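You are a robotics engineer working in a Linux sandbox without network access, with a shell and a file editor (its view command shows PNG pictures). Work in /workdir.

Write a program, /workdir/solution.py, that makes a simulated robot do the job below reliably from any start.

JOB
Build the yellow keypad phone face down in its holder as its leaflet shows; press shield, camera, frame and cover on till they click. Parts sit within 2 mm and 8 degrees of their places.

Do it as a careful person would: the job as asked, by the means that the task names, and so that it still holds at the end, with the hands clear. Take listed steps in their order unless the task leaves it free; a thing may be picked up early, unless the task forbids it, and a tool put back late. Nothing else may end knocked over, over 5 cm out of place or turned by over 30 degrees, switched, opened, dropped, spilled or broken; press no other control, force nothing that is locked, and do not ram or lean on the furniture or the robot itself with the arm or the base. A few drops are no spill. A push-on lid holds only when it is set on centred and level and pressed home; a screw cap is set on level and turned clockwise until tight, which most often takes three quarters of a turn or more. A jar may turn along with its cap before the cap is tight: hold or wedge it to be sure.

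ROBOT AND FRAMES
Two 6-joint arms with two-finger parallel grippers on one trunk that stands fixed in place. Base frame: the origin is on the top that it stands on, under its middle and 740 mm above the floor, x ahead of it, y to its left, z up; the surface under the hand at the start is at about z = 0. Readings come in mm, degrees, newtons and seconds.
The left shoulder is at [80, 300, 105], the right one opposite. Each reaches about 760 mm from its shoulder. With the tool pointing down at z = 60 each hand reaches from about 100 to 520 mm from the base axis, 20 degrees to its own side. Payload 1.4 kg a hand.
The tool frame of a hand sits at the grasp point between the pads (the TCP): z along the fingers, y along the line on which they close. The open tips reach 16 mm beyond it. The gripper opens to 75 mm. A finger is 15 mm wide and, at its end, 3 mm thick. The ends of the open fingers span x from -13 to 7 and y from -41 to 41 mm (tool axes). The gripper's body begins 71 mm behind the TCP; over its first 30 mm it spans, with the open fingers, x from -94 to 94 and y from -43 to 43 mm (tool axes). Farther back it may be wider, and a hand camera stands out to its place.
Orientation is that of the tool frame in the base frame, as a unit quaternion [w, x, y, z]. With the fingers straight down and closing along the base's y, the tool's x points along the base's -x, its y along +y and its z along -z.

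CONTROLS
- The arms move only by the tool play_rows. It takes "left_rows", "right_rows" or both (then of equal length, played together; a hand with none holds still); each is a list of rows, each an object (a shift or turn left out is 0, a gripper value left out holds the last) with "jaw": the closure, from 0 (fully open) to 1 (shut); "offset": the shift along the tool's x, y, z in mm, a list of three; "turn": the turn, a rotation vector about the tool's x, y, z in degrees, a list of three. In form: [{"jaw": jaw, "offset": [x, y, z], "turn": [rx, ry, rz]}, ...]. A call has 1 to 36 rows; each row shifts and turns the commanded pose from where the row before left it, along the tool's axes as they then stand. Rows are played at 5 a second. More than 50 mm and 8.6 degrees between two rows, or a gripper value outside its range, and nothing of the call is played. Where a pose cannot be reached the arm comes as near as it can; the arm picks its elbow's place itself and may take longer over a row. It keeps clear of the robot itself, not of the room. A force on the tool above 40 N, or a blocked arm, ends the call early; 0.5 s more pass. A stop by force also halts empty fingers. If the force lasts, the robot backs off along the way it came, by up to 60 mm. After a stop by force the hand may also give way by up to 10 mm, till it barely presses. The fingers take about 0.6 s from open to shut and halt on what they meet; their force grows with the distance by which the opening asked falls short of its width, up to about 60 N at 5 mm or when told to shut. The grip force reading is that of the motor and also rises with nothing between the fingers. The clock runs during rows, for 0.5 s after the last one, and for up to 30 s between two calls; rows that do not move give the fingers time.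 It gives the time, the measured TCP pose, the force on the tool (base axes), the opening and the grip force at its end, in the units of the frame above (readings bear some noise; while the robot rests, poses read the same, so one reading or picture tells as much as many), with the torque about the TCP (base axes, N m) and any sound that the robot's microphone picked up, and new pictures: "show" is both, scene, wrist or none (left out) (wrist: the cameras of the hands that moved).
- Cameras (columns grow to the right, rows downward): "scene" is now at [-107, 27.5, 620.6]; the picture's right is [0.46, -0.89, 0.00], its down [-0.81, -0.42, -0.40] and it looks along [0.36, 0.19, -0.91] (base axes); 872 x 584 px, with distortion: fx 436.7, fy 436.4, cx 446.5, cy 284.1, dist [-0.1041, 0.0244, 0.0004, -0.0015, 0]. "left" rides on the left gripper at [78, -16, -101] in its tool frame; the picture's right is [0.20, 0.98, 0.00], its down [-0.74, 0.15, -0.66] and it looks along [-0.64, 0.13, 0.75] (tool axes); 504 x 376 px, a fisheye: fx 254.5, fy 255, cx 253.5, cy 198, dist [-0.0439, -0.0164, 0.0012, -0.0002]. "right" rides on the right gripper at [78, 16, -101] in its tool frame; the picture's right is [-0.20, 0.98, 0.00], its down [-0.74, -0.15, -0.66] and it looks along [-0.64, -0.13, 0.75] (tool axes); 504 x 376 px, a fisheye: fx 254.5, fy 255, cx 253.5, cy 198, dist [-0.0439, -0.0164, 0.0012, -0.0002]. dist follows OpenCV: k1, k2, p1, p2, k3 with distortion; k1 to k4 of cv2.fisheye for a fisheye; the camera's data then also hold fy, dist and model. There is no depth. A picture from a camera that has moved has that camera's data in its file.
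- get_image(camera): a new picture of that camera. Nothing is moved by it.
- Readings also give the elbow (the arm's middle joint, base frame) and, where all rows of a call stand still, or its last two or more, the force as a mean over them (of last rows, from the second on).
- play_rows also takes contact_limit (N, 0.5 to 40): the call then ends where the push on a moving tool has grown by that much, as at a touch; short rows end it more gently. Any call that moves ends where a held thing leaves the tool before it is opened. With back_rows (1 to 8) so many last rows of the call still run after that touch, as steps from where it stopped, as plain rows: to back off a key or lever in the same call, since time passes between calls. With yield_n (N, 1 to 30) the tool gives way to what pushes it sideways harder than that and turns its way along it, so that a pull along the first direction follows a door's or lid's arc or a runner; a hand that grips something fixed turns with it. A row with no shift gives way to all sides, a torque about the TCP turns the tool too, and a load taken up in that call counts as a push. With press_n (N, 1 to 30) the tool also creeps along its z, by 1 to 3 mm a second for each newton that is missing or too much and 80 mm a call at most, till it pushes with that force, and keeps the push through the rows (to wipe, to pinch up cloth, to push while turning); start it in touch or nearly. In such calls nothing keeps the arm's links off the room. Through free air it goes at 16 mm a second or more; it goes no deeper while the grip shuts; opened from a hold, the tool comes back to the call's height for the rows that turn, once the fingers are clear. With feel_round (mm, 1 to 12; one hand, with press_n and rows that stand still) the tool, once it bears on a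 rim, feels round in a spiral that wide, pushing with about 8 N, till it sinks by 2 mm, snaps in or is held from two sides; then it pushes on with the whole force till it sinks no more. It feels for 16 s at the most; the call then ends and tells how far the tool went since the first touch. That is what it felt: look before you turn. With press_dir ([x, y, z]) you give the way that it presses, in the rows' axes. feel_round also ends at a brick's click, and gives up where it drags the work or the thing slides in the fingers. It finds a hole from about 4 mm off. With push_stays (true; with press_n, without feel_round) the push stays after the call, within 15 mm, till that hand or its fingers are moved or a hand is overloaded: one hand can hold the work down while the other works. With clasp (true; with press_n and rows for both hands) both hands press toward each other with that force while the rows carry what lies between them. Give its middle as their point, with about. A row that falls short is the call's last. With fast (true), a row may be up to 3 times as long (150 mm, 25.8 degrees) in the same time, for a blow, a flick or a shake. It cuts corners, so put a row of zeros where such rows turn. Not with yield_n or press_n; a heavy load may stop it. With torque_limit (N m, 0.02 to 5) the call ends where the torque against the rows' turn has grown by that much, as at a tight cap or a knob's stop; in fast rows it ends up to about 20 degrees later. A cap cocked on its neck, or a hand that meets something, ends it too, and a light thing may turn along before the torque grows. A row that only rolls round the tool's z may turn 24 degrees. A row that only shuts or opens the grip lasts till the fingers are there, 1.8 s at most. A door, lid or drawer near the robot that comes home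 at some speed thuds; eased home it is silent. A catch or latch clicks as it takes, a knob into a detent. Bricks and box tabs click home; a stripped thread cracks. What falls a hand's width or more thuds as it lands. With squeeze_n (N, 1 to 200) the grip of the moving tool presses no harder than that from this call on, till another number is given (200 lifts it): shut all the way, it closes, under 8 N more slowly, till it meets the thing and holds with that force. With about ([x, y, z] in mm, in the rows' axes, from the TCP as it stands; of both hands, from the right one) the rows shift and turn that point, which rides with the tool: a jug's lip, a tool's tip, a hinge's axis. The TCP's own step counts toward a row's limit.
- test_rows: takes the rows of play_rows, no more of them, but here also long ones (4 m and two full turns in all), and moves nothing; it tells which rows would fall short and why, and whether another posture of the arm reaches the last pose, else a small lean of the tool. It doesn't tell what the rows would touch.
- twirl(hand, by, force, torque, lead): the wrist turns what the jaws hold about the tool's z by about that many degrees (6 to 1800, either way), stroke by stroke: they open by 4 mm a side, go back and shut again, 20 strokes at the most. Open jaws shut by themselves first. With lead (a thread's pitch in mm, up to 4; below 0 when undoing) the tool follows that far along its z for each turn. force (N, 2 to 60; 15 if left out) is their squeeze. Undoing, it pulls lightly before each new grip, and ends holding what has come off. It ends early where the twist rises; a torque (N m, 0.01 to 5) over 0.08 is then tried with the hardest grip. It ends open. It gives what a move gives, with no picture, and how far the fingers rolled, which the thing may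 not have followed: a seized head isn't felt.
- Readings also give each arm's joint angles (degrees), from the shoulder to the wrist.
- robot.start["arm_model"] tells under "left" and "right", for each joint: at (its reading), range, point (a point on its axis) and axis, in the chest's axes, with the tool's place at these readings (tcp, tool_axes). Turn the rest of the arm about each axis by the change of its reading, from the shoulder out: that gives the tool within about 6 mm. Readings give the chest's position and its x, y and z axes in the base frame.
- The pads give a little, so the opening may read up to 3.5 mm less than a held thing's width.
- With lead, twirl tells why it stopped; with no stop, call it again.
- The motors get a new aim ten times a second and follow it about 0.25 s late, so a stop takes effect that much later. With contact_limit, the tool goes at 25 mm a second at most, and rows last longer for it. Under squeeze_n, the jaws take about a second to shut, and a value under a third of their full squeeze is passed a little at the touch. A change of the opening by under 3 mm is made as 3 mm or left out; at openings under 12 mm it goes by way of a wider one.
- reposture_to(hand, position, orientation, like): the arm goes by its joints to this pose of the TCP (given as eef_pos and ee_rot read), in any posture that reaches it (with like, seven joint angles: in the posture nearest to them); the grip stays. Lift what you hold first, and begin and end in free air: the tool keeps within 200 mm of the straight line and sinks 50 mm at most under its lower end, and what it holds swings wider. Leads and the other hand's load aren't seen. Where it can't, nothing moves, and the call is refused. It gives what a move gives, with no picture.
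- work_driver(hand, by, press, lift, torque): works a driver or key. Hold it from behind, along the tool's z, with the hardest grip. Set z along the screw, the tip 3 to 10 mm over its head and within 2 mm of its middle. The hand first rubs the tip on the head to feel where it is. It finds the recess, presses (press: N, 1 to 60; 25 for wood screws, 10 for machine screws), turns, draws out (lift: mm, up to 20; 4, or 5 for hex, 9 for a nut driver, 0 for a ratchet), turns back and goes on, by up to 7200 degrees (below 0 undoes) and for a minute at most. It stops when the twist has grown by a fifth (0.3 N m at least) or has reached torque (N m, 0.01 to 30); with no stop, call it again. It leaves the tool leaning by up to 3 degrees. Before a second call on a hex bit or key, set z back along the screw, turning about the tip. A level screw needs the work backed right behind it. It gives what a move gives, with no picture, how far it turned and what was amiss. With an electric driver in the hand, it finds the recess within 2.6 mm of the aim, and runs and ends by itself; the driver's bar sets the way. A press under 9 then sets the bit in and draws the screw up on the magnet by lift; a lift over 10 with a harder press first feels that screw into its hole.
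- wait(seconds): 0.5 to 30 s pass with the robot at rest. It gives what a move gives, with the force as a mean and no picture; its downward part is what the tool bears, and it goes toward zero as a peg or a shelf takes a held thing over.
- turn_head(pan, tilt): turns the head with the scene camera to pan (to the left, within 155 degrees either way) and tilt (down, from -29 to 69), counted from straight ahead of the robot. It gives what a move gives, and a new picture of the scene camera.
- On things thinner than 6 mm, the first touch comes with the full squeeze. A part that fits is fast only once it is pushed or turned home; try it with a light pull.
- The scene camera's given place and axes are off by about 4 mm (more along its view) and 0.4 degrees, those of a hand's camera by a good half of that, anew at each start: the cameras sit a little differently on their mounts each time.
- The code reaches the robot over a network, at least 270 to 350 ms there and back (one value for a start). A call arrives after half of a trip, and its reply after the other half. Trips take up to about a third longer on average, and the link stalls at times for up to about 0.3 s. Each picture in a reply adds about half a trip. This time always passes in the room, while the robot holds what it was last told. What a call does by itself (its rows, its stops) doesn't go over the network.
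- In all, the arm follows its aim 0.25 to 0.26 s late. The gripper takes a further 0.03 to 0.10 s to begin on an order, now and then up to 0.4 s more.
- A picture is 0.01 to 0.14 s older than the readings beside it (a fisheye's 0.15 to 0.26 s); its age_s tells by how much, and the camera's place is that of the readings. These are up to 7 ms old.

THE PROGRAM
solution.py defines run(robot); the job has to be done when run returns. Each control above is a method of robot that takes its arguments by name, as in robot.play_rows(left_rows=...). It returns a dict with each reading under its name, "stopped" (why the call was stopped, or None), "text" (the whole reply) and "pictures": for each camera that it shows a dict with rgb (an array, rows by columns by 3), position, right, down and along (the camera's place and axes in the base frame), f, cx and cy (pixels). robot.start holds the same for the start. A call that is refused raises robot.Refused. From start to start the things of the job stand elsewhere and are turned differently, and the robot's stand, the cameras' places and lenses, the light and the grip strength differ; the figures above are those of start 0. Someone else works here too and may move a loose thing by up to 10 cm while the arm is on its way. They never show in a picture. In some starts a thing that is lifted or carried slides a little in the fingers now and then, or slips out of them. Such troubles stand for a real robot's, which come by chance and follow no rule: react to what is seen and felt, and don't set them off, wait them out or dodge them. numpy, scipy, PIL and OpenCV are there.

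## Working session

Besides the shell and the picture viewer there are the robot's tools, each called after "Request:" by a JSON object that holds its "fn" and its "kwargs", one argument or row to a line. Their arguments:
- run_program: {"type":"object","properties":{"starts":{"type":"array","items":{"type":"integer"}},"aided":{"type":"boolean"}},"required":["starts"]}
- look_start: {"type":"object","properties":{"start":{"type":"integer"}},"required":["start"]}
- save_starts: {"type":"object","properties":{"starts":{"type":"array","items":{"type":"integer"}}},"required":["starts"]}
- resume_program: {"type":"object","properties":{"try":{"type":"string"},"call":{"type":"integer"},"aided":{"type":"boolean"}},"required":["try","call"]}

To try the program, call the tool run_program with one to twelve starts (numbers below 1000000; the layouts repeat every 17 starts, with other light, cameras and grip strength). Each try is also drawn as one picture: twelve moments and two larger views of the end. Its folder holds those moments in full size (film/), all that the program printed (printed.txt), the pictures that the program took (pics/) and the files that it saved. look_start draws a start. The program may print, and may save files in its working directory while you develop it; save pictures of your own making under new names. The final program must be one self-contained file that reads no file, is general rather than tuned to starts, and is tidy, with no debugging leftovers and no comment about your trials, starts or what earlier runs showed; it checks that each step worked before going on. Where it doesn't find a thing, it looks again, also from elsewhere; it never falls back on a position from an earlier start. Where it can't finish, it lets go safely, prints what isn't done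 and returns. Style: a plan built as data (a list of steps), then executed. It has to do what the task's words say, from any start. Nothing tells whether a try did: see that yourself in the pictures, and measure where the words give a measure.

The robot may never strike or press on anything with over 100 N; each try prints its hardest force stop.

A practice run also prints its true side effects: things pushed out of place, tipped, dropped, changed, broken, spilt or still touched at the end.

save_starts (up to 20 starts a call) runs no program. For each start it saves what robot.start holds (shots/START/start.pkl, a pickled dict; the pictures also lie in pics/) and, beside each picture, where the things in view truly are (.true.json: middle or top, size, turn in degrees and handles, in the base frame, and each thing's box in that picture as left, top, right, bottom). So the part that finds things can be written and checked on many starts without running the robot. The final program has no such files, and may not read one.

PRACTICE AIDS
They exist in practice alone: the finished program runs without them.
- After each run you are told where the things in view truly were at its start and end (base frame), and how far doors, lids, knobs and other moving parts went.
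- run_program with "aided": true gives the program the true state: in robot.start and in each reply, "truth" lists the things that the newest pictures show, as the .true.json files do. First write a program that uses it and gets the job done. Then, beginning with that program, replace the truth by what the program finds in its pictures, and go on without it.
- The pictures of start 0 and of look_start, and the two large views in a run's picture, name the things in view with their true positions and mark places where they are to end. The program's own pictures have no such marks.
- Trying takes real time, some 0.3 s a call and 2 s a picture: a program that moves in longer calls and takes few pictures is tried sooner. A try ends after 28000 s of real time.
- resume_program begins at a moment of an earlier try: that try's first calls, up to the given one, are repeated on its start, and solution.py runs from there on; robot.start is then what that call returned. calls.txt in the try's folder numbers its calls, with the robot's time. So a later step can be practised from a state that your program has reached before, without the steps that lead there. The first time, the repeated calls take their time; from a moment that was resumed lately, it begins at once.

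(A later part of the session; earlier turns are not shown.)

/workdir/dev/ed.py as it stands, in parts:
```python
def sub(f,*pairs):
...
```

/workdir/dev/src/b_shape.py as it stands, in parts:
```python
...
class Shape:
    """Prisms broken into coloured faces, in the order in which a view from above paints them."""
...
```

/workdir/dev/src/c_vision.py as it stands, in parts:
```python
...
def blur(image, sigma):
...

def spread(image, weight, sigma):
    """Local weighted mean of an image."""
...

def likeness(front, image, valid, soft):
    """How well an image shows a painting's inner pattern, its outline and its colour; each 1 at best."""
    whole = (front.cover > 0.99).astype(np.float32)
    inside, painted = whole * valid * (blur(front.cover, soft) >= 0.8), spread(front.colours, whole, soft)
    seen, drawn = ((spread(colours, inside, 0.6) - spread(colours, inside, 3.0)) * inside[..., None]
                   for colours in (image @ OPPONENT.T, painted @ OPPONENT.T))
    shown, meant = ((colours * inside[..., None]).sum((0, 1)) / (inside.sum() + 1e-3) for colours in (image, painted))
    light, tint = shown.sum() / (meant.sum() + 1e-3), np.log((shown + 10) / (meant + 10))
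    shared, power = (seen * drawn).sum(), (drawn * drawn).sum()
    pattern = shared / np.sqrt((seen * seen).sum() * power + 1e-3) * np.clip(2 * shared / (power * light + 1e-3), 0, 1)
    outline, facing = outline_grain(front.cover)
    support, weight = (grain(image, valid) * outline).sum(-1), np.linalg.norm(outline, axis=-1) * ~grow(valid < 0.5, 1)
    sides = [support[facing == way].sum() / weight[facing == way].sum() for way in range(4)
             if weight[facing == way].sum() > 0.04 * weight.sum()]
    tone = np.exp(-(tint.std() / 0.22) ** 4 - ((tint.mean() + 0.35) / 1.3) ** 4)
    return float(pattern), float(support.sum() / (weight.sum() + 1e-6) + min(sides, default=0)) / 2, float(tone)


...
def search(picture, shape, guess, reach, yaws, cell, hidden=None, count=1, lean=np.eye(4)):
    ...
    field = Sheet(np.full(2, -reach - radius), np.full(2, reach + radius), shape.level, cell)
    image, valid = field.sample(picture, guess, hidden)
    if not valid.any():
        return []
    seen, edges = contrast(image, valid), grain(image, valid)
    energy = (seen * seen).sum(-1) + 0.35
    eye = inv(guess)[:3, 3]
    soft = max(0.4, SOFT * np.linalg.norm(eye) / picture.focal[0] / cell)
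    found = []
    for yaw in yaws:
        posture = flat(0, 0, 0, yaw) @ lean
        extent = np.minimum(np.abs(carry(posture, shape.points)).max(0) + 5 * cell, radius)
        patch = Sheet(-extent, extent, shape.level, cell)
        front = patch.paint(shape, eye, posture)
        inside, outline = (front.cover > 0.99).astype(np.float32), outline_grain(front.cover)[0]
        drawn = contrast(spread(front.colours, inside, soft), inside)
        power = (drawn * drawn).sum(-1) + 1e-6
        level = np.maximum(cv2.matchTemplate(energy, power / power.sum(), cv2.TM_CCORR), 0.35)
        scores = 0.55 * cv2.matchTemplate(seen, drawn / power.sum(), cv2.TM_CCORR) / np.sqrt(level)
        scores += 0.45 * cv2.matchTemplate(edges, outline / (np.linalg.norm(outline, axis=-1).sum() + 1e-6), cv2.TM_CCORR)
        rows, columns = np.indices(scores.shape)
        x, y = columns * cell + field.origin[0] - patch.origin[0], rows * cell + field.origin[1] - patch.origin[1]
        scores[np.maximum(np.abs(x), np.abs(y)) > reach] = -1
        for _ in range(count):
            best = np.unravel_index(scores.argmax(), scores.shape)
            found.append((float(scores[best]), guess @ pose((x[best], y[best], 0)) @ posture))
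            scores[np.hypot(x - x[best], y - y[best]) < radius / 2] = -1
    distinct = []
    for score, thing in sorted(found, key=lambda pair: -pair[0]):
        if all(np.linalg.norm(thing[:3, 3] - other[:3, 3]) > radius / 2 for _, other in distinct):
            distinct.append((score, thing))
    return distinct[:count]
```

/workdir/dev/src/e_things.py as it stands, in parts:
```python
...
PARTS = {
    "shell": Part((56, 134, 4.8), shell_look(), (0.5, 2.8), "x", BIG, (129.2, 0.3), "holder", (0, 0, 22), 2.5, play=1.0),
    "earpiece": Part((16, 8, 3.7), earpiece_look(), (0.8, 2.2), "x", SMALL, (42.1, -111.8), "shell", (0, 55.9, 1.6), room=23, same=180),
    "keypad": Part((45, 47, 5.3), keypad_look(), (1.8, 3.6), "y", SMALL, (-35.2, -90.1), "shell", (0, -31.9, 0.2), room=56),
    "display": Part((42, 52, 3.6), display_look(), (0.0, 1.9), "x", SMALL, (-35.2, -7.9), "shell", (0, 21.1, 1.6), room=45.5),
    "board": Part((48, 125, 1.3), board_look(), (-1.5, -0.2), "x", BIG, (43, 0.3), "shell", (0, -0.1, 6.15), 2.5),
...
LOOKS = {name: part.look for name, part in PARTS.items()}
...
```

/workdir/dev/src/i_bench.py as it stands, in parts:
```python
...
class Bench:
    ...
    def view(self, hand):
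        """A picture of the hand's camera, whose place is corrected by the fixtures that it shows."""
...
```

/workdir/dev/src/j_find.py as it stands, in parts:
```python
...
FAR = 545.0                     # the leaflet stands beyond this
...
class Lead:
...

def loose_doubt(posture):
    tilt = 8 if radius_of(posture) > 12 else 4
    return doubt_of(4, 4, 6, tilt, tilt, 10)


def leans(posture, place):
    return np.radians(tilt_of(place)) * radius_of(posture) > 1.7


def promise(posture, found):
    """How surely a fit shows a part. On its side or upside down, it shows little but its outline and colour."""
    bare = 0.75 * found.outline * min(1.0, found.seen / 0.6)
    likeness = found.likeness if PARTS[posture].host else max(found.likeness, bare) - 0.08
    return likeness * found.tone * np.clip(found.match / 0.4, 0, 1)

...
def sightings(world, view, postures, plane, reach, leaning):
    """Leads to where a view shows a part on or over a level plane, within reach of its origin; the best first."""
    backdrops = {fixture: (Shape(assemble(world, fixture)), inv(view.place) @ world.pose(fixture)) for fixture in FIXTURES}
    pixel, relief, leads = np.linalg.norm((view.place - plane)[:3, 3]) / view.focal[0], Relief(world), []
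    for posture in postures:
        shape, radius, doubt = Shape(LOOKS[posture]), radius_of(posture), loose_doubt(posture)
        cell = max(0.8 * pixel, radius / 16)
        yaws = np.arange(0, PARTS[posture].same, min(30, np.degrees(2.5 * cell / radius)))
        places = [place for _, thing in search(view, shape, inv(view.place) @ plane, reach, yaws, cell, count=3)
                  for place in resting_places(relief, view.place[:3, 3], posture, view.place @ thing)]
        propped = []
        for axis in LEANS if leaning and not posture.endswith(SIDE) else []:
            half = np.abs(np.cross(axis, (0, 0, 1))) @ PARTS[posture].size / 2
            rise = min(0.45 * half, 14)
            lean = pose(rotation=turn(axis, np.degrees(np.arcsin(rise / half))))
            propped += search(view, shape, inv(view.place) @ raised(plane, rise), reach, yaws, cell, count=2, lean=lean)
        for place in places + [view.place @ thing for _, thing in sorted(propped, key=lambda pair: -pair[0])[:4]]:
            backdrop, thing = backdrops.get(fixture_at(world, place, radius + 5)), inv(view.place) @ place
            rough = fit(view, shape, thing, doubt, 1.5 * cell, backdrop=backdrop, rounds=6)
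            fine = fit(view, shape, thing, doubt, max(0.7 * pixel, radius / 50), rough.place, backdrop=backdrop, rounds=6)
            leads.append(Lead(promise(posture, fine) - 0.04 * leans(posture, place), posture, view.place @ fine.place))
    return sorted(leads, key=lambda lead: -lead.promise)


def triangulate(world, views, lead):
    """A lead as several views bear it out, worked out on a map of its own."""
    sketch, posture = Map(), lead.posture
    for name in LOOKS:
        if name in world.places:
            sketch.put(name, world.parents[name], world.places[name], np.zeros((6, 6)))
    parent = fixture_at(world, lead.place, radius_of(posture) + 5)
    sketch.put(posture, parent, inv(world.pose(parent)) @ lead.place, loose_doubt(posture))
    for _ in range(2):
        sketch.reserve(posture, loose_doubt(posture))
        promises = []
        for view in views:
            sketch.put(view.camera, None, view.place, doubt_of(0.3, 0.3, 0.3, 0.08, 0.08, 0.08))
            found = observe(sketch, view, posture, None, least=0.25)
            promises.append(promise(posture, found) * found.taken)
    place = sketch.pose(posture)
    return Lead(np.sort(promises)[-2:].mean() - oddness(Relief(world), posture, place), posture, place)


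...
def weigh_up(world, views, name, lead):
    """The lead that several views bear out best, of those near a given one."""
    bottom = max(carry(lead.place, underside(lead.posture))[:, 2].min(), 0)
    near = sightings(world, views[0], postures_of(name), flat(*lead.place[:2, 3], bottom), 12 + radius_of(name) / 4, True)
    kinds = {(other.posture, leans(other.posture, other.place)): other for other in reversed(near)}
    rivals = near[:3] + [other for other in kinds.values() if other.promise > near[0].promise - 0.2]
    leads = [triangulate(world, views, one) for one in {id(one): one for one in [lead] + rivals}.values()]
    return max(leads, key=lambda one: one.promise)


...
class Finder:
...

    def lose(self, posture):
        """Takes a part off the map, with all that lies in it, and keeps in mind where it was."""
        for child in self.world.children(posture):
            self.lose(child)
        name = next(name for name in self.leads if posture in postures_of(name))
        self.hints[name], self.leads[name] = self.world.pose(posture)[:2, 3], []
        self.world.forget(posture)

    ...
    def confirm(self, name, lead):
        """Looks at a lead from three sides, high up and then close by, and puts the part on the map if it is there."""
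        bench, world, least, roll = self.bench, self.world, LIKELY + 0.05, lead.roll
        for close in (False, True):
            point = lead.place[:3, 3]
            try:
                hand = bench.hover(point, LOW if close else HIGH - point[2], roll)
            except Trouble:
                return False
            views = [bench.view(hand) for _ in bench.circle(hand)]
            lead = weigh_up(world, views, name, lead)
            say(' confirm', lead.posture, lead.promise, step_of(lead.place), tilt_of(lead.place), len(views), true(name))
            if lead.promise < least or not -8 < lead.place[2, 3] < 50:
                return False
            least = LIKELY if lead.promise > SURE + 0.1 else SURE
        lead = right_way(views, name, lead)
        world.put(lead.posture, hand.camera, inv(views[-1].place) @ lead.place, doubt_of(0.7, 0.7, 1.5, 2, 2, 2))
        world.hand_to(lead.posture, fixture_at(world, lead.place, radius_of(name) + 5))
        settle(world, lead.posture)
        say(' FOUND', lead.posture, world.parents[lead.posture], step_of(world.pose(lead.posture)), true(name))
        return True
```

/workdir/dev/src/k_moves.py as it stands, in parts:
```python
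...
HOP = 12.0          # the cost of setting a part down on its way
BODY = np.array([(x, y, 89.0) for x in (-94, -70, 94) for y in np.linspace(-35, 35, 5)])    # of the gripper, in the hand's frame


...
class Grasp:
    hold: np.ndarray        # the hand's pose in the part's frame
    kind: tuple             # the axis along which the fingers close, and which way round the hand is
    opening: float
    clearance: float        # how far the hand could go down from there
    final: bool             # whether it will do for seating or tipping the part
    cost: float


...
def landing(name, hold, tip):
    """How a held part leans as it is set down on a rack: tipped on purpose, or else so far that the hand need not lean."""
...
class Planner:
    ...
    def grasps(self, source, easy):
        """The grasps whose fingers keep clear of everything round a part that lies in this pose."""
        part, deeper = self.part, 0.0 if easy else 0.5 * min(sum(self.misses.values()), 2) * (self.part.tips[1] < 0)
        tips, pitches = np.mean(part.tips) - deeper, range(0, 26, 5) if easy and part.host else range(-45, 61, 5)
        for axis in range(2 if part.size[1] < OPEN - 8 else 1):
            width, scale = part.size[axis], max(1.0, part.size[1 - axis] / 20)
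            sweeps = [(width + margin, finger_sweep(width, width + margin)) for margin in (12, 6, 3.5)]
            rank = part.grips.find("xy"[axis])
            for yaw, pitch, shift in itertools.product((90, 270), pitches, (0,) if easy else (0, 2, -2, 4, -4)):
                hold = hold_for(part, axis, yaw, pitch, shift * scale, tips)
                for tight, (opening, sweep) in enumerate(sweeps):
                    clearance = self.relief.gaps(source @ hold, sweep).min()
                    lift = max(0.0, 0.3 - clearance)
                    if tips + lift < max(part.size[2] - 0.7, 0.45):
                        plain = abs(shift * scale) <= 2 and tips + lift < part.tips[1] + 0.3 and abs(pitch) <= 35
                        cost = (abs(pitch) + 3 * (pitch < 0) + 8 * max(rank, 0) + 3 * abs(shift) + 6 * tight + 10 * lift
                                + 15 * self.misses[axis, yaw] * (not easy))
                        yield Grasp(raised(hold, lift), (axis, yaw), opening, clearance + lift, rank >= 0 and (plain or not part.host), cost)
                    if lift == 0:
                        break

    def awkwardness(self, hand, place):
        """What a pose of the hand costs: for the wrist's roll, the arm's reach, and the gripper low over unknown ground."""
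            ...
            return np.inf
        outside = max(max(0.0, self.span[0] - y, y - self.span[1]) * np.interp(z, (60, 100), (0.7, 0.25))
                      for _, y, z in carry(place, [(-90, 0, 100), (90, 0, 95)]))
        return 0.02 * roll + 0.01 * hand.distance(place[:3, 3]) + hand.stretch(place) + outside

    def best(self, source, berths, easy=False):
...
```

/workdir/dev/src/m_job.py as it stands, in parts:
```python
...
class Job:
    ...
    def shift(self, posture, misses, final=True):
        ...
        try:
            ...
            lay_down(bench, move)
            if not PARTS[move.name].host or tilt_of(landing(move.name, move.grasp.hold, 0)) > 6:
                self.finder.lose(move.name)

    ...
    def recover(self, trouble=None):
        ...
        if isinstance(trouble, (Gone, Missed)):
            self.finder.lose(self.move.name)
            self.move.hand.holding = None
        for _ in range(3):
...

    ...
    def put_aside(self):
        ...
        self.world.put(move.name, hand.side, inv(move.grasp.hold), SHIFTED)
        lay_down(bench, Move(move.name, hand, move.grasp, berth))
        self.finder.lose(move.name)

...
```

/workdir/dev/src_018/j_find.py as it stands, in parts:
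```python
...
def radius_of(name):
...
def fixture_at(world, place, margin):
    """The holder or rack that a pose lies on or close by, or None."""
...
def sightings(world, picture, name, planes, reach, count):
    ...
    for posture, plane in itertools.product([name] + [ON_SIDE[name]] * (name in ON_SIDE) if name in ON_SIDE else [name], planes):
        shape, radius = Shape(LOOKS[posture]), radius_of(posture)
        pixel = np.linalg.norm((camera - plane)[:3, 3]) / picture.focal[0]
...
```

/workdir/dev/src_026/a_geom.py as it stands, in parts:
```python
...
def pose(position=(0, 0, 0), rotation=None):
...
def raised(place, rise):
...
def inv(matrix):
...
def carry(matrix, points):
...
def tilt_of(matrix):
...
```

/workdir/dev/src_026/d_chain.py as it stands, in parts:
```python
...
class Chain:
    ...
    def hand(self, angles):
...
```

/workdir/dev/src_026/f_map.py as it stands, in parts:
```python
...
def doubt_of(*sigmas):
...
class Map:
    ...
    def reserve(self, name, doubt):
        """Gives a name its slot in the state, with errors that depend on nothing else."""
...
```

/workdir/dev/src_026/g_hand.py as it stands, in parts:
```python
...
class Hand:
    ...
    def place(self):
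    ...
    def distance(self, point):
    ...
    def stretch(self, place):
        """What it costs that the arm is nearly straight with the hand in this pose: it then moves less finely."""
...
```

View /workdir/tmp/a.png

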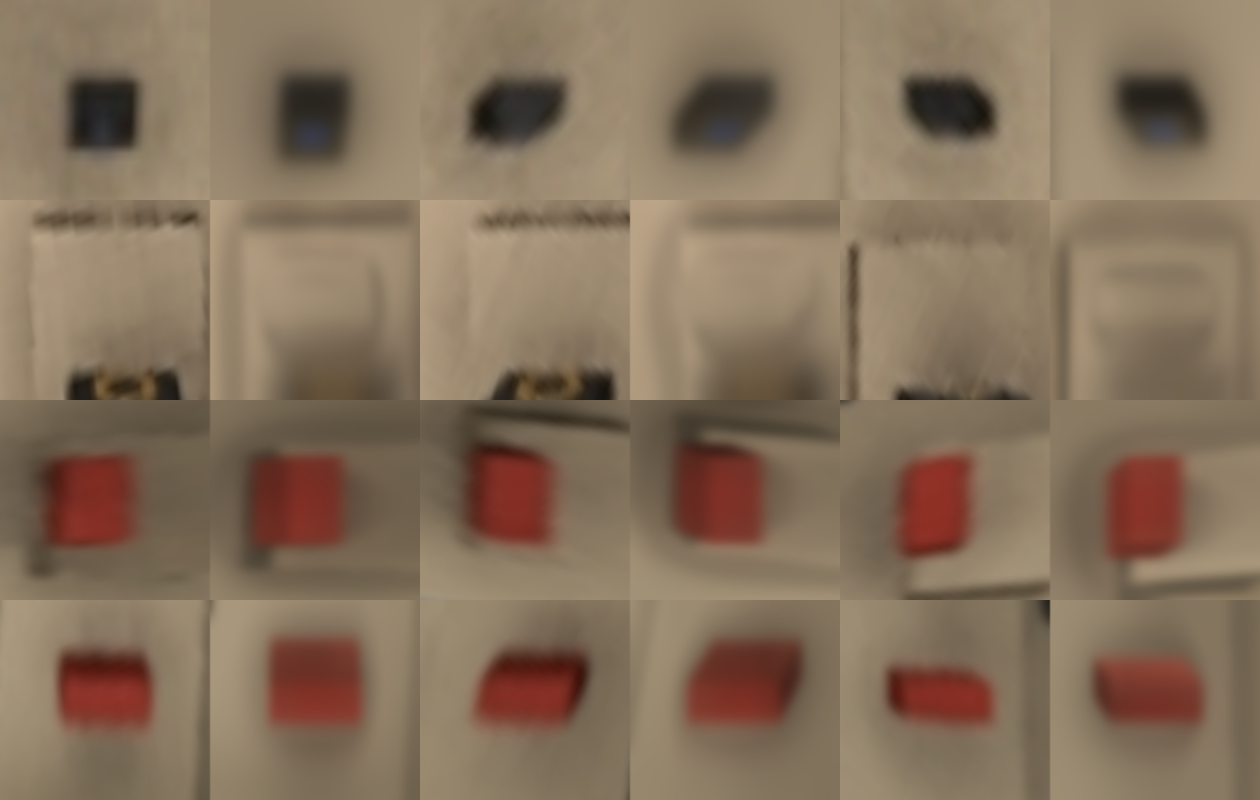

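```bash
cd /workdir/dev; python - <<'E'
from ed import *
sub('c_vision.py',
'''def likeness(front, image, valid, soft):''','''def tone_of(shown, meant):
    """1 where a colour in a picture may be the one that is meant, in some light; else 0."""
    tint = np.log((shown + 10) / (meant + 10))
    return np.exp(-(tint.std(-1) / 0.22) ** 4 - ((tint.mean(-1) + 0.35) / 1.3) ** 4)


def likeness(front, image, valid, soft):''',
"    light, tint = shown.sum() / (meant.sum() + 1e-3), np.log((shown + 10) / (meant + 10))\n","    light = shown.sum() / (meant.sum() + 1e-3)\n",
'''    tone = np.exp(-(tint.std() / 0.22) ** 4 - ((tint.mean() + 0.35) / 1.3) ** 4)
    return float(pattern), float(support.sum() / (weight.sum() + 1e-6) + min(sides, default=0)) / 2, float(tone)''',
'''    return pattern, (support.sum() / (weight.sum() + 1e-6) + min(sides, default=0)) / 2, tone_of(shown, meant)''',
'''    found = []
    for yaw in yaws:''','''    found, tone, core = [], None, (int(0.35 * (shape.high - shape.low)[:2].min() / cell) * 2 + 1,) * 2
    for yaw in yaws:''',
"cv2.matchTemplate(seen, drawn / power.sum(), cv2.TM_CCORR)","cv2.matchTemplate(seen, drawn / max(power.sum(), 30), cv2.TM_CCORR)",
'''        rows, columns = np.indices(scores.shape)
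''','''        rows, columns = np.indices(scores.shape)
        if tone is None:
            meant = cv2.blur(spread(front.colours, inside, soft), core)[patch.size[1] // 2, patch.size[0] // 2]
            tone = 0.4 + 0.6 * tone_of(cv2.blur(image, core), meant)
        scores *= tone[rows + patch.size[1] // 2, columns + patch.size[0] // 2]
''')
sub('j_find.py','''def loose_doubt(posture):
    tilt = 8 if radius_of(posture) > 12 else 4
    return doubt_of(4, 4, 6, tilt, tilt, 10)


def leans(posture, place):
    return np.radians(tilt_of(place)) * radius_of(posture) > 1.7
''','''def leans(posture, place):
    return np.radians(tilt_of(place)) * radius_of(posture) > 1.7


def loose_doubt(posture, place):
    """Pictures hardly tell the tilt of a small or plain thing: it is taken to lie level unless it is seen to lean."""
    tilt = 8 if radius_of(posture) > 12 and PARTS[posture].host else 4 if leans(posture, place) else 0.7
    return doubt_of(4, 4, 6, tilt, tilt, 10)
''',
"shape, radius, doubt = Shape(LOOKS[posture]), radius_of(posture), loose_doubt(posture)","shape, radius = Shape(LOOKS[posture]), radius_of(posture)",
'''            backdrop, thing = backdrops.get(fixture_at(world, place, radius + 5)), inv(view.place) @ place
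''','''            backdrop = backdrops.get(fixture_at(world, place, radius + 5))
            thing, doubt = inv(view.place) @ place, loose_doubt(posture, place)
''',
'''inv(world.pose(parent)) @ lead.place, loose_doubt(posture))''','''inv(world.pose(parent)) @ lead.place, np.eye(6))''',
"sketch.reserve(posture, loose_doubt(posture))","sketch.reserve(posture, loose_doubt(posture, lead.place))",
"12 + radius_of(name) / 4, True)","14 + radius_of(name) / 4, True)",
'''    def lose(self, posture):
        """Takes a part off the map, with all that lies in it, and keeps in mind where it was."""''',
'''    def lose(self, posture, close_by=False):
        """Takes a part off the map, with all that lies in it, and keeps in mind where it was."""''',
'''        self.hints[name], self.leads[name] = self.world.pose(posture)[:2, 3], []
''','''        place = self.world.pose(posture)
        self.hints[name], self.leads[name] = place[:2, 3], [Lead(1.0, posture, place)] * close_by
''',
"        for close in (False, True):","        for close in (False, True) if lead.promise < 1 else [True]:")
sub('m_job.py','''            if not PARTS[move.name].host or tilt_of(landing(move.name, move.grasp.hold, 0)) > 6:
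                self.finder.lose(move.name)''','''            if not PARTS[move.name].host or tilt_of(landing(move.name, move.grasp.hold, 0)) > 6:
                self.finder.lose(move.name, close_by=True)''',
'''            self.finder.lose(self.move.name)
            self.move.hand.holding = None''','''            self.finder.lose(self.move.name, close_by=isinstance(trouble, Missed) and not self.move.hand.holding)
            self.move.hand.holding = None''',
'''move.grasp, berth))
        self.finder.lose(move.name)''','''move.grasp, berth))
        self.finder.lose(move.name, close_by=True)''')
sub('k_moves.py',
'''BODY = np.array([(x, y, 89.0) for x in (-94, -70, 94) for y in np.linspace(-35, 35, 5)])    # of the gripper, in the hand's frame
''','''# Points of the gripper's body and of the fingers' upper edges, in the hand's frame.
BODY = np.array([(x, y, 89.0) for x in (-94, -70, 60, 77, 94) for y in np.linspace(-35, 35, 5)]
                + [(x, y, z) for x, z in ((41.5, 44), (47, 51), (52, 58), (52, 74)) for y in (-30, -20, -10, 10, 20, 30)])
''',
"    kind: tuple             # the axis along which the fingers close, and which way round the hand is",
"    kind: tuple             # the axis along which the fingers close, which way round the hand is, and how it leans",
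'''                        cost = (abs(pitch) + 3 * (pitch < 0) + 8 * max(rank, 0) + 3 * abs(shift) + 6 * tight + 10 * lift
                                + 15 * self.misses[axis, yaw] * (not easy))
                        yield Grasp(raised(hold, lift), (axis, yaw), opening,''','''                        kind = axis, yaw, int(pitch / 25)
                        cost = (abs(pitch) + 3 * (pitch < 0) + 8 * max(rank, 0) + 3 * abs(shift) + 6 * tight + 10 * lift
                                + 20 * self.misses[kind] * (not easy))
                        yield Grasp(raised(hold, lift), kind, opening,''',
'''        outside = max(max(0.0, self.span[0] - y, y - self.span[1]) * np.interp(z, (60, 100), (0.7, 0.25))
                      for _, y, z in carry(place, [(-90, 0, 100), (90, 0, 95)]))
        return 0.02 * roll + 0.01 * hand.distance(place[:3, 3]) + hand.stretch(place) + outside
''','''        x, y, z = carry(place, [(-90, 0, 100), (90, 0, 95), (52, 0, 58)]).T
        outside = np.max([0 * y, self.span[0] - y, y - self.span[1], (x - FAR + 35) * (z < 60)], axis=0)
        risk = (outside[:2] * np.interp(z[:2], (60, 100), (0.7, 0.25))).max() + min(outside[2], 50) * np.interp(z[2], (10, 45), (1.5, 0))
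        return 0.02 * roll + 0.01 * hand.distance(place[:3, 3]) + hand.stretch(place) + risk
''')
E
sed -i 's/12 + radius/14 + radius/' cf.py; python dbg2.py | grep -v "^    \["; time python cf.py 027 "True" | grep -v "^027_start13 \(6\|7\|8\|9\|1[0-5]\)" | cut -c1-130
```

```text
027_start3 [75, 76, 77] camera on its side 0.63 [ 354.8  -244.49   13.45   -0.14    0.18  -91.  ] 0.0
       camera on its side 0.6 [ 356.06 -244.47    9.75] 0 -> 0.62 [ 354.8  -244.49   13.42] 0 -91
       camera upside down 0.18 [ 357.72 -243.61   14.59] 27 -> 0.01 [ 357.5  -243.93   16.12] 28 2
       camera upside down 0.17 [ 357.58 -245.29   14.9 ] 27 -> -0.01 [ 357.83 -245.1    15.47] 27 -2
       camera upside down 0.16 [ 355.43 -243.24   14.78] 28 -> 0.15 [ 356.58 -243.74   12.04] 28 3
       camera upside down 0.14 [ 355.13 -245.55   15.56] 28 -> 0.24 [ 355.83 -245.25   11.62] 36 0
       camera 0.13 [ 354.83 -244.37   10.94] 0 -> 0.14 [ 352.39 -244.39   15.95] 0 87
027_start5 [88, 89, 90] speaker on its side 0.29 [ 348.07 -169.7    16.53    0.05    0.09   88.5 ] 0.01168425097112717
       speaker on its side 0.71 [ 346.13 -169.39   10.33] 0 -> 0.74 [ 344.79 -169.8    13.38] 0 -90
       speaker upside down 0.26 [ 357.52 -168.42   13.37] 0 -> 0.13 [ 353.55 -169.84   23.1 ] 0 89
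       speaker upside down 0.24 [ 354.86 -164.26   17.46] 30 -> 0.14 [ 354.47 -163.53   16.98] 32 8
       speaker 0.23 [ 342.58 -168.95   13.89] 3 -> -0.08 [ 339.7  -168.89   20.75] 9 91
       speaker upside down 0.22 [ 343.11 -168.91   13.85] 0 -> 0.11 [ 353.29 -169.99   24.2 ] 0 89
       speaker upside down 0.22 [ 352.98 -169.01   15.98] 29 -> 0.06 [ 350.71 -169.87   21.14] 31 89
027_start7 [82, 83, 84] motor upside down 0.75 [ 282.54 -205.91   12.91   -0.14    0.48    0.97] 0.0
       motor upside down 0.74 [ 283.97 -205.74   10.15] 0 -> 0.75 [ 282.54 -205.92   12.91] 1 1
       motor upside down 0.74 [ 284.11 -205.68    9.86] 0 -> 0.75 [ 282.54 -205.92   12.9 ] 1 1
       motor upside down 0.63 [ 282.83 -204.52   11.66] 27 -> 0.52 [ 281.41 -205.34   12.8 ] 28 11
       motor on its side 0.59 [ 283.18 -205.87   11.97] 0 -> 0.59 [ 282.54 -205.9    13.05] 0 91
       motor on its side 0.59 [ 283.29 -205.82   11.76] 0 -> 0.59 [ 282.54 -205.9    13.04] 0 91
       motor upside down 0.54 [ 284.01 -206.86   13.24] 28 -> 0.61 [ 283.8  -206.45   13.35] 24 178
027_start7 [133, 134, 135] motor on its side 0.77 [ 356.27 -128.53   13.4     0.42    0.58   93.53] 0.0
       motor on its side 0.75 [ 358.44 -127.86    8.98] 0 -> 0.77 [ 356.26 -128.52   13.4 ] 1 94
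       motor upside down 0.64 [ 359.97 -127.46    7.  ] 0 -> 0.06 [ 357.87 -126.19   10.18] 0 3
       motor upside down 0.62 [ 358.   -126.63    7.91] 30 -> 0.43 [ 354.46 -128.09   14.34] 44 21
       motor upside down 0.53 [ 357.02 -127.82    9.05] 34 -> 0.45 [ 355.03 -128.37   13.59] 40 -170
       motor upside down 0.53 [ 357.06 -127.91    8.93] 33 -> 0.45 [ 355.14 -128.43   13.57] 41 7
       motor upside down 0.52 [ 356.47 -127.49   10.23] 36 -> 0.47 [ 354.52 -128.28   14.19] 43 18
027_start13 173 TRUE  was lamp 0.78 t2 now lamp 0.79 t2 y70 d2.6 | truth y-111 t0 |  way lamp 0.38 [0.44 0.3  0.42] [17120.59 1760
027_start13 176 TRUE  was lamp 0.78 t1 now lamp 0.78 t1 y69 d2.4 | truth y-111 t0 |  way lamp 0.73 [0.74 0.62 0.88] [46800.81 3492
027_start13 196 false was lamp upside down 0.16 t7 now lamp upside down 0.19 t8 y2 d80.5 | truth y90 t90 |mp upside down 2.73 [2.3
027_start13 199 false was lamp on its side 0.20 t0 now lamp upside down -0.20 t27 y54 d186.2 | truth y90 t90 |upside down 0.98 [1.
027_start13 203 false was lamp upside down 0.29 t2 now lamp upside down 0.16 t2 y4 d80.2 | truth y90 t90 |mp upside down 2.69 [2.4
027_start13 207 TRUE  was lamp on its side 0.56 t3 now lamp on its side 0.56 t3 y-91 d1.9 | truth y90 t90 |n its side -1.19 [-1.23
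027_start13 210 TRUE  was lamp on its side 0.69 t7 now lamp on its side 0.72 t0 y-88 d1.7 | truth y90 t90 |on its side 1.42 [1.52 
027_start13 229 TRUE  was lamp upside down 0.75 t1 now lamp upside down 0.75 t0 y4 d0.8 | truth y94 t180 |upside down 0.97 [0.93 0
027_start13 232 TRUE  was lamp upside down 0.73 t0 now lamp upside down 0.74 t0 y4 d0.7 | truth y94 t180 |upside down 0.98 [1.   0
027_start13 243 TRUE  was lamp upside down 0.69 t3 now lamp upside down 0.69 t0 y3 d0.5 | truth y94 t180 |upside down 0.98 [1.   0
027_start13 246 TRUE  was lamp upside down 0.75 t2 now lamp upside down 0.75 t0 y4 d0.6 | truth y94 t180 |upside down 0.97 [0.98 0
027_start13 261 TRUE  was lamp upside down 0.69 t4 now lamp upside down 0.70 t0 y3 d0.8 | truth y94 t180 |upside down 0.99 [0.95 1
027_start13 264 TRUE  was lamp upside down 0.76 t3 now lamp upside down 0.75 t3 y3 d0.5 | truth y94 t180 |upside down 0.99 [0.98 0
027_start13 280 TRUE  was lamp on its side 0.71 t2 now lamp on its side 0.72 t0 y48 d1.4 | truth y48 t90 |mp on its side 0.75 [0.6
027_start13 283 TRUE  was lamp on its side 0.69 t1 now lamp on its side 0.70 t0 y47 d1.2 | truth y48 t90 |mp on its side 0.83 [0.8
027_start13 302 TRUE  was lamp 0.83 t3 now lamp 0.83 t3 y3 d0.7 | truth y94 t0 |  way lamp 1.10 [1.06 1.13 1.07] [15621.9  27740.4
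027_start13 305 TRUE  was lamp 0.84 t16 now lamp 0.84 t17 y2 d0.1 | truth y94 t0 |  way lamp 1.28 [1.39 1.22 1.24] [34127.27 37974
027_start3 77 TRUE  was camera 0.14 t3 now camera on its side 0.63 t0 y-91 d1.5 | truth y-92 t90 |ra on its side 0.01 [ 0.55 -0.19
027_start3 95 false was camera upside down 0.05 t2 now camera upside down -0.03 t2 y-23 d376.8 | truth y-92 t90 |upside down 1.08 
027_start3 99 TRUE  was camera 0.17 t3 now camera on its side 0.63 t0 y88 d1.0 | truth y-92 t90 |a on its side -0.04 [-0.06 -0.33 
027_start3 113 false was camera upside down 0.18 t1 now camera upside down 0.12 t1 y-6 d429.2 | truth y-92 t90 |upside down 0.96 [
027_start3 116 false was camera 0.00 t28 now camera on its side 0.07 t0 y90 d386.7 | truth y-92 t90 |n its side -1.10 [ 3.06  1.89
027_start3 173 false was camera upside down -0.02 t2 now camera on its side 0.12 t0 y-28 d301.6 | truth y-92 t90 |a on its side -0
027_start3 177 false was camera upside down -0.04 t0 now camera upside down -0.02 t1 y8 d97.3 | truth y-92 t90 |upside down 1.21 [
027_start5 65 TRUE  was speaker 0.91 t3 now speaker 0.90 t6 y81 d1.3 | truth y-100 t0 | speaker 1.28 [1.39 1.21 1.2 ] [149123.84  
027_start5 68 TRUE  was speaker 0.92 t3 now speaker 0.92 t3 y80 d1.1 | truth y-100 t0 |way speaker 1.27 [1.38 1.25 1.16] [92927.57
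027_start5 90 TRUE  was speaker 0.02 t20 now speaker on its side 0.74 t0 y-90 d0.3 | truth y89 t90 |on its side 1.24 [1.34 1.27 0.
027_start5 95 TRUE  was speaker 0.20 t47 now speaker on its side 0.73 t0 y-90 d0.4 | truth y89 t90 |on its side 0.97 [1.27 0.75 0.
027_start5 114 TRUE  was speaker 0.09 t7 now speaker on its side 0.72 t0 y-91 d0.5 | truth y89 t90 |on its side 1.07 [1.4  0.92 0.
027_start5 128 false was speaker upside down 0.20 t9 now speaker upside down 0.32 t0 y-11 d431.0 | truth y89 t90 |upside down 0.96
027_start5 131 false was speaker upside down 0.27 t7 now speaker upside down 0.26 t7 y81 d392.0 | truth y89 t90 |upside down 1.01 
027_start5 161 TRUE  was speaker upside down 0.11 t4 now speaker on its side 0.69 t0 y-91 d0.6 | truth y89 t90 |its side 0.97 [ 1.
027_start5 164 false was speaker on its side 0.00 t0 now speaker on its side 0.00 t0 y136 d271.8 | truth y89 t90 |ts side -0.01 [ 
027_start5 193 false was speaker upside down 0.05 t7 now speaker upside down 0.11 t3 y90 d101.6 | truth y89 t90 |ide down 1.01 [0.
027_start5 196 TRUE  was speaker on its side 0.07 t1 now speaker on its side 0.68 t0 y-91 d0.5 | truth y89 t90 |on its side 0.98 [
027_start7 62 TRUE  was motor on its side 0.61 t11 now motor on its side 0.70 t0 y-90 d0.8 | truth y-99 t90 |ts side -0.14 [-0.3  
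027_start7 65 TRUE  was motor on its side 0.60 t10 now motor on its side 0.71 t1 y-89 d0.6 | truth y-99 t90 |ts side -0.66 [-0.75 
027_start7 81 TRUE  was motor upside down 0.70 t4 now motor upside down 0.70 t0 y-1 d1.3 | truth y1 t180 |upside down 1.27 [1.21 1
027_start7 84 TRUE  was motor on its side 0.55 t9 now motor upside down 0.75 t1 y1 d1.1 | truth y1 t180 |upside down 1.18 [1.08 1.
027_start7 100 TRUE  was motor upside down 0.71 t10 now motor upside down 0.73 t0 y135 d1.3 | truth y-45 t180 |upside down 1.30 [1
027_start7 103 TRUE  was motor upside down 0.66 t13 now motor upside down 0.76 t1 y135 d1.5 | truth y-45 t180 |upside down 1.32 [1
027_start7 114 TRUE  was motor upside down 0.72 t11 now motor upside down 0.72 t0 y139 d0.9 | truth y-41 t180 |upside down 1.36 [1
027_start7 117 TRUE  was motor upside down 0.68 t13 now motor upside down 0.77 t1 y139 d1.4 | truth y-41 t180 |upside down 1.32 [1
027_start7 132 TRUE  was motor on its side 0.60 t18 now motor on its side 0.78 t0 y93 d0.7 | truth y81 t90 |or on its side 0.79 [0
027_start7 135 TRUE  was motor upside down 0.45 t39 now motor on its side 0.77 t1 y94 d0.6 | truth y81 t90 |on its side 0.79 [0.69
027_start7 150 TRUE  was motor 0.82 t6 now motor 0.82 t0 y133 d1.3 | truth y133 t0 |  way motor 0.61 [0.6  0.57 0.69] [60272.48 88
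027_start7 153 TRUE  was motor 0.88 t6 now motor 0.89 t0 y133 d1.2 | truth y133 t0 |  way motor 0.76 [0.84 0.73 0.74] [53463.64 80
real	1m28.834s
user	2m51.060s
sys	0m0.949s
```

```bash
cd /workdir/dev; cat mk.sh; wc -l src/*.py; ls /workdir; time python pl.py 2>&1 | tail -40
```

```text
#!/bin/bash
cd /workdir/dev; python - "$@" <<'PY'
import glob,sys
open('../solution.py','w').write('\n\n'.join(open(f).read() for f in sorted(glob.glob('src/*.py'))+sys.argv[1:]))
PY
python -m py_compile ../solution.py
grep -q "^def run" ../solution.py || echo NO RUN; python -m pyflakes ../solution.py 2>/dev/null | head
    16 src/0_head.py
    75 src/a_geom.py
    70 src/b_shape.py
   317 src/c_vision.py
    65 src/d_chain.py
   234 src/e_things.py
    93 src/f_map.py
   234 src/g_hand.py
   120 src/h_sight.py
   133 src/i_bench.py
   240 src/j_find.py
   182 src/k_moves.py
   180 src/l_parts.py
   215 src/m_job.py
  2174 total
__pycache__
dev
pics
runs
shots
solution.py
start0
tmp
0: motor:lx p25 o12 z4.3 c38 | lamp:rx p25 o12 z4.0 c70 ->s[-35. -90.] 4s | lamp:lx p0 o12 z1.2 c7 | sim:lx p35 o12 z2.4 c64 | speaker:ly p35 o12 z4.9 c48
1: earpiece:rx p-20 o12 z3.1 c64 ->s[-35.  -8.] 2s | earpiece:rx p15 o12 z3.2 c24 | display:lx p30 o6 z4.9 c58 | lamp:rx p0 o12 z1.2 c55 ->s[-35. -90.] 2s | lamp:rx p15 o12 z2.9 c27
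2: display:ry p60 o12 z6.5 c94 ->s[-35.  -8.] 3s | display:lx p0 o12 z0.9 c9 | motor:lx p20 o12 z3.8 c32 | sim:lx p35 o12 z2.4 c55 | speaker:ly p35 o12 z4.9 c47
3: board:rx p25 o12 z1.9 c40 | frame:lx p15 o12 z3.3 c58 ->h[129.   0.] | frame:rx p5 o12 z2.2 c19 | cover:lx p15 o12 z4.2 c58 ->h[129.   0.] | cover:rx p5 o12 z3.1 c19
4: earpiece:rx p0 o12 z1.5 c42 ->s[-35.  -8.] | earpiece:rx p15 o12 z3.2 c25 | display:ry p-30 o12 z3.2 c67 ->s[-35.  -8.] | display:rx p5 o12 z1.5 c17 | lamp:rx p30 o12 z4.4 c43 2s
5: board:lx p0 o12 z-0.8 c29 ->h[129.   0.] | board:rx p0 o12 z-0.8 c10 | lamp:ry p-20 o12 z2.8 c73 ->s[-35. -90.] 3s | lamp:rx p5 o12 z1.8 c18 | frame:lx p0 o12 z1.6 c28 ->h[129.   0.] | frame:rx p0 o12 z1.6 c10 | cover:lx p0 o12 z2.5 c28 ->h[129.   0.] | cover:rx p0 o12 z2.5 c10
6: display:rx p-15 o12 z2.1 c33 | board:rx p30 o12 z2.3 c45 | shield:rx p0 o12 z0.9 c44 | frame:lx p35 o12 z5.3 c68 | cover:lx p35 o12 z6.2 c70
7: shield:ly p30 o12 z4.1 c47 | lamp:rx p25 o12 z4.0 c37 2s | sim:rx p10 o12 z-0.2 c30 | cover:lx p5 o12 z3.1 c31
8: display:ry p0 o12 z0.9 c29 ->s[-35.  -8.] | display:rx p0 o12 z0.9 c8 | shield:ry p5 o12 z1.5 c36 | lamp:rx p20 o12 z3.4 c32 2s | frame:lx p0 o12 z1.6 c29 ->h[129.   0.] | frame:rx p0 o12 z1.6 c8 | cover:lx p0 o12 z2.5 c28 ->h[129.   0.] | cover:rx p0 o12 z2.5 c8
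9: earpiece:rx p-15 o12 z2.7 c60 ->s[-35.  -8.] 2s | earpiece:rx p15 o12 z3.2 c25 | display:lx p15 o12 z2.6 c31 | shield:ry p30 o12 z4.1 c44 | lamp:rx p15 o12 z2.9 c31 2s
10: display:ly p-35 o12 z3.6 c69 ->h[129.   0.] | display:lx p0 o12 z0.9 c8 | motor:lx p25 o12 z4.3 c37 | lamp:ly p0 o12 z1.2 c28 ->h[129.   0.] | lamp:lx p0 o12 z1.2 c7 | sim:lx p35 o12 z2.4 c61 | speaker:ly p35 o12 z4.9 c47
11: display:ry p25 o12 z3.7 c68 ->s[-35.  -8.] | display:rx p5 o12 z1.5 c17 | sim:ry p0 o12 z-1.3 c31
12: display:ry p0 o12 z0.9 c51 ->s[-35.  -8.] | display:rx p0 o12 z0.9 c7 | frame:lx p0 o12 z1.6 c28 ->h[129.   0.] | frame:rx p0 o12 z1.6 c8 | cover:lx p0 o12 z2.5 c28 ->h[129.   0.] | cover:rx p0 o12 z2.5 c8
13: shield:ry p0 o12 z0.9 c59 ->s[-35. -90.] | shield:ly p0 o12 z0.9 c8 | sim:ly p25 o12 z1.4 c38 | speaker:ly p15 o12 z2.9 c33
14: display:ly p0 o12 z0.9 c32 ->h[129.   0.] | display:rx p0 o12 z0.9 c9 | shield:ry p0 o12 z0.9 c32 | lamp on its side:rx p20 o12 z5.7 c54 ->s[ 42. -76.] | lamp:rx p0 o12 z1.2 c8 | frame:lx p0 o12 z1.6 c28 ->h[129.   0.] | frame:rx p0 o12 z1.6 c9 | cover:lx p0 o12 z2.5 c27 ->h[129.   0.] | cover:rx p0 o12 z2.5 c9
15: display:ry p-10 o12 z1.7 c39 ->s[-35.  -8.] | display:rx p0 o12 z0.9 c8 | frame:lx p0 o12 z1.6 c29 ->h[129.   0.] | frame:rx p0 o12 z1.6 c8 | cover:lx p0 o12 z2.5 c28 ->h[129.   0.] | cover:rx p0 o12 z2.5 c8
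16: display:rx p0 o12 z0.9 c64 ->s[-35.  -8.] | display:rx p5 o12 z1.5 c18 | sim:rx p10 o12 z-0.2 c30
real	0m43.218s
user	1m24.350s
sys	0m0.532s
```

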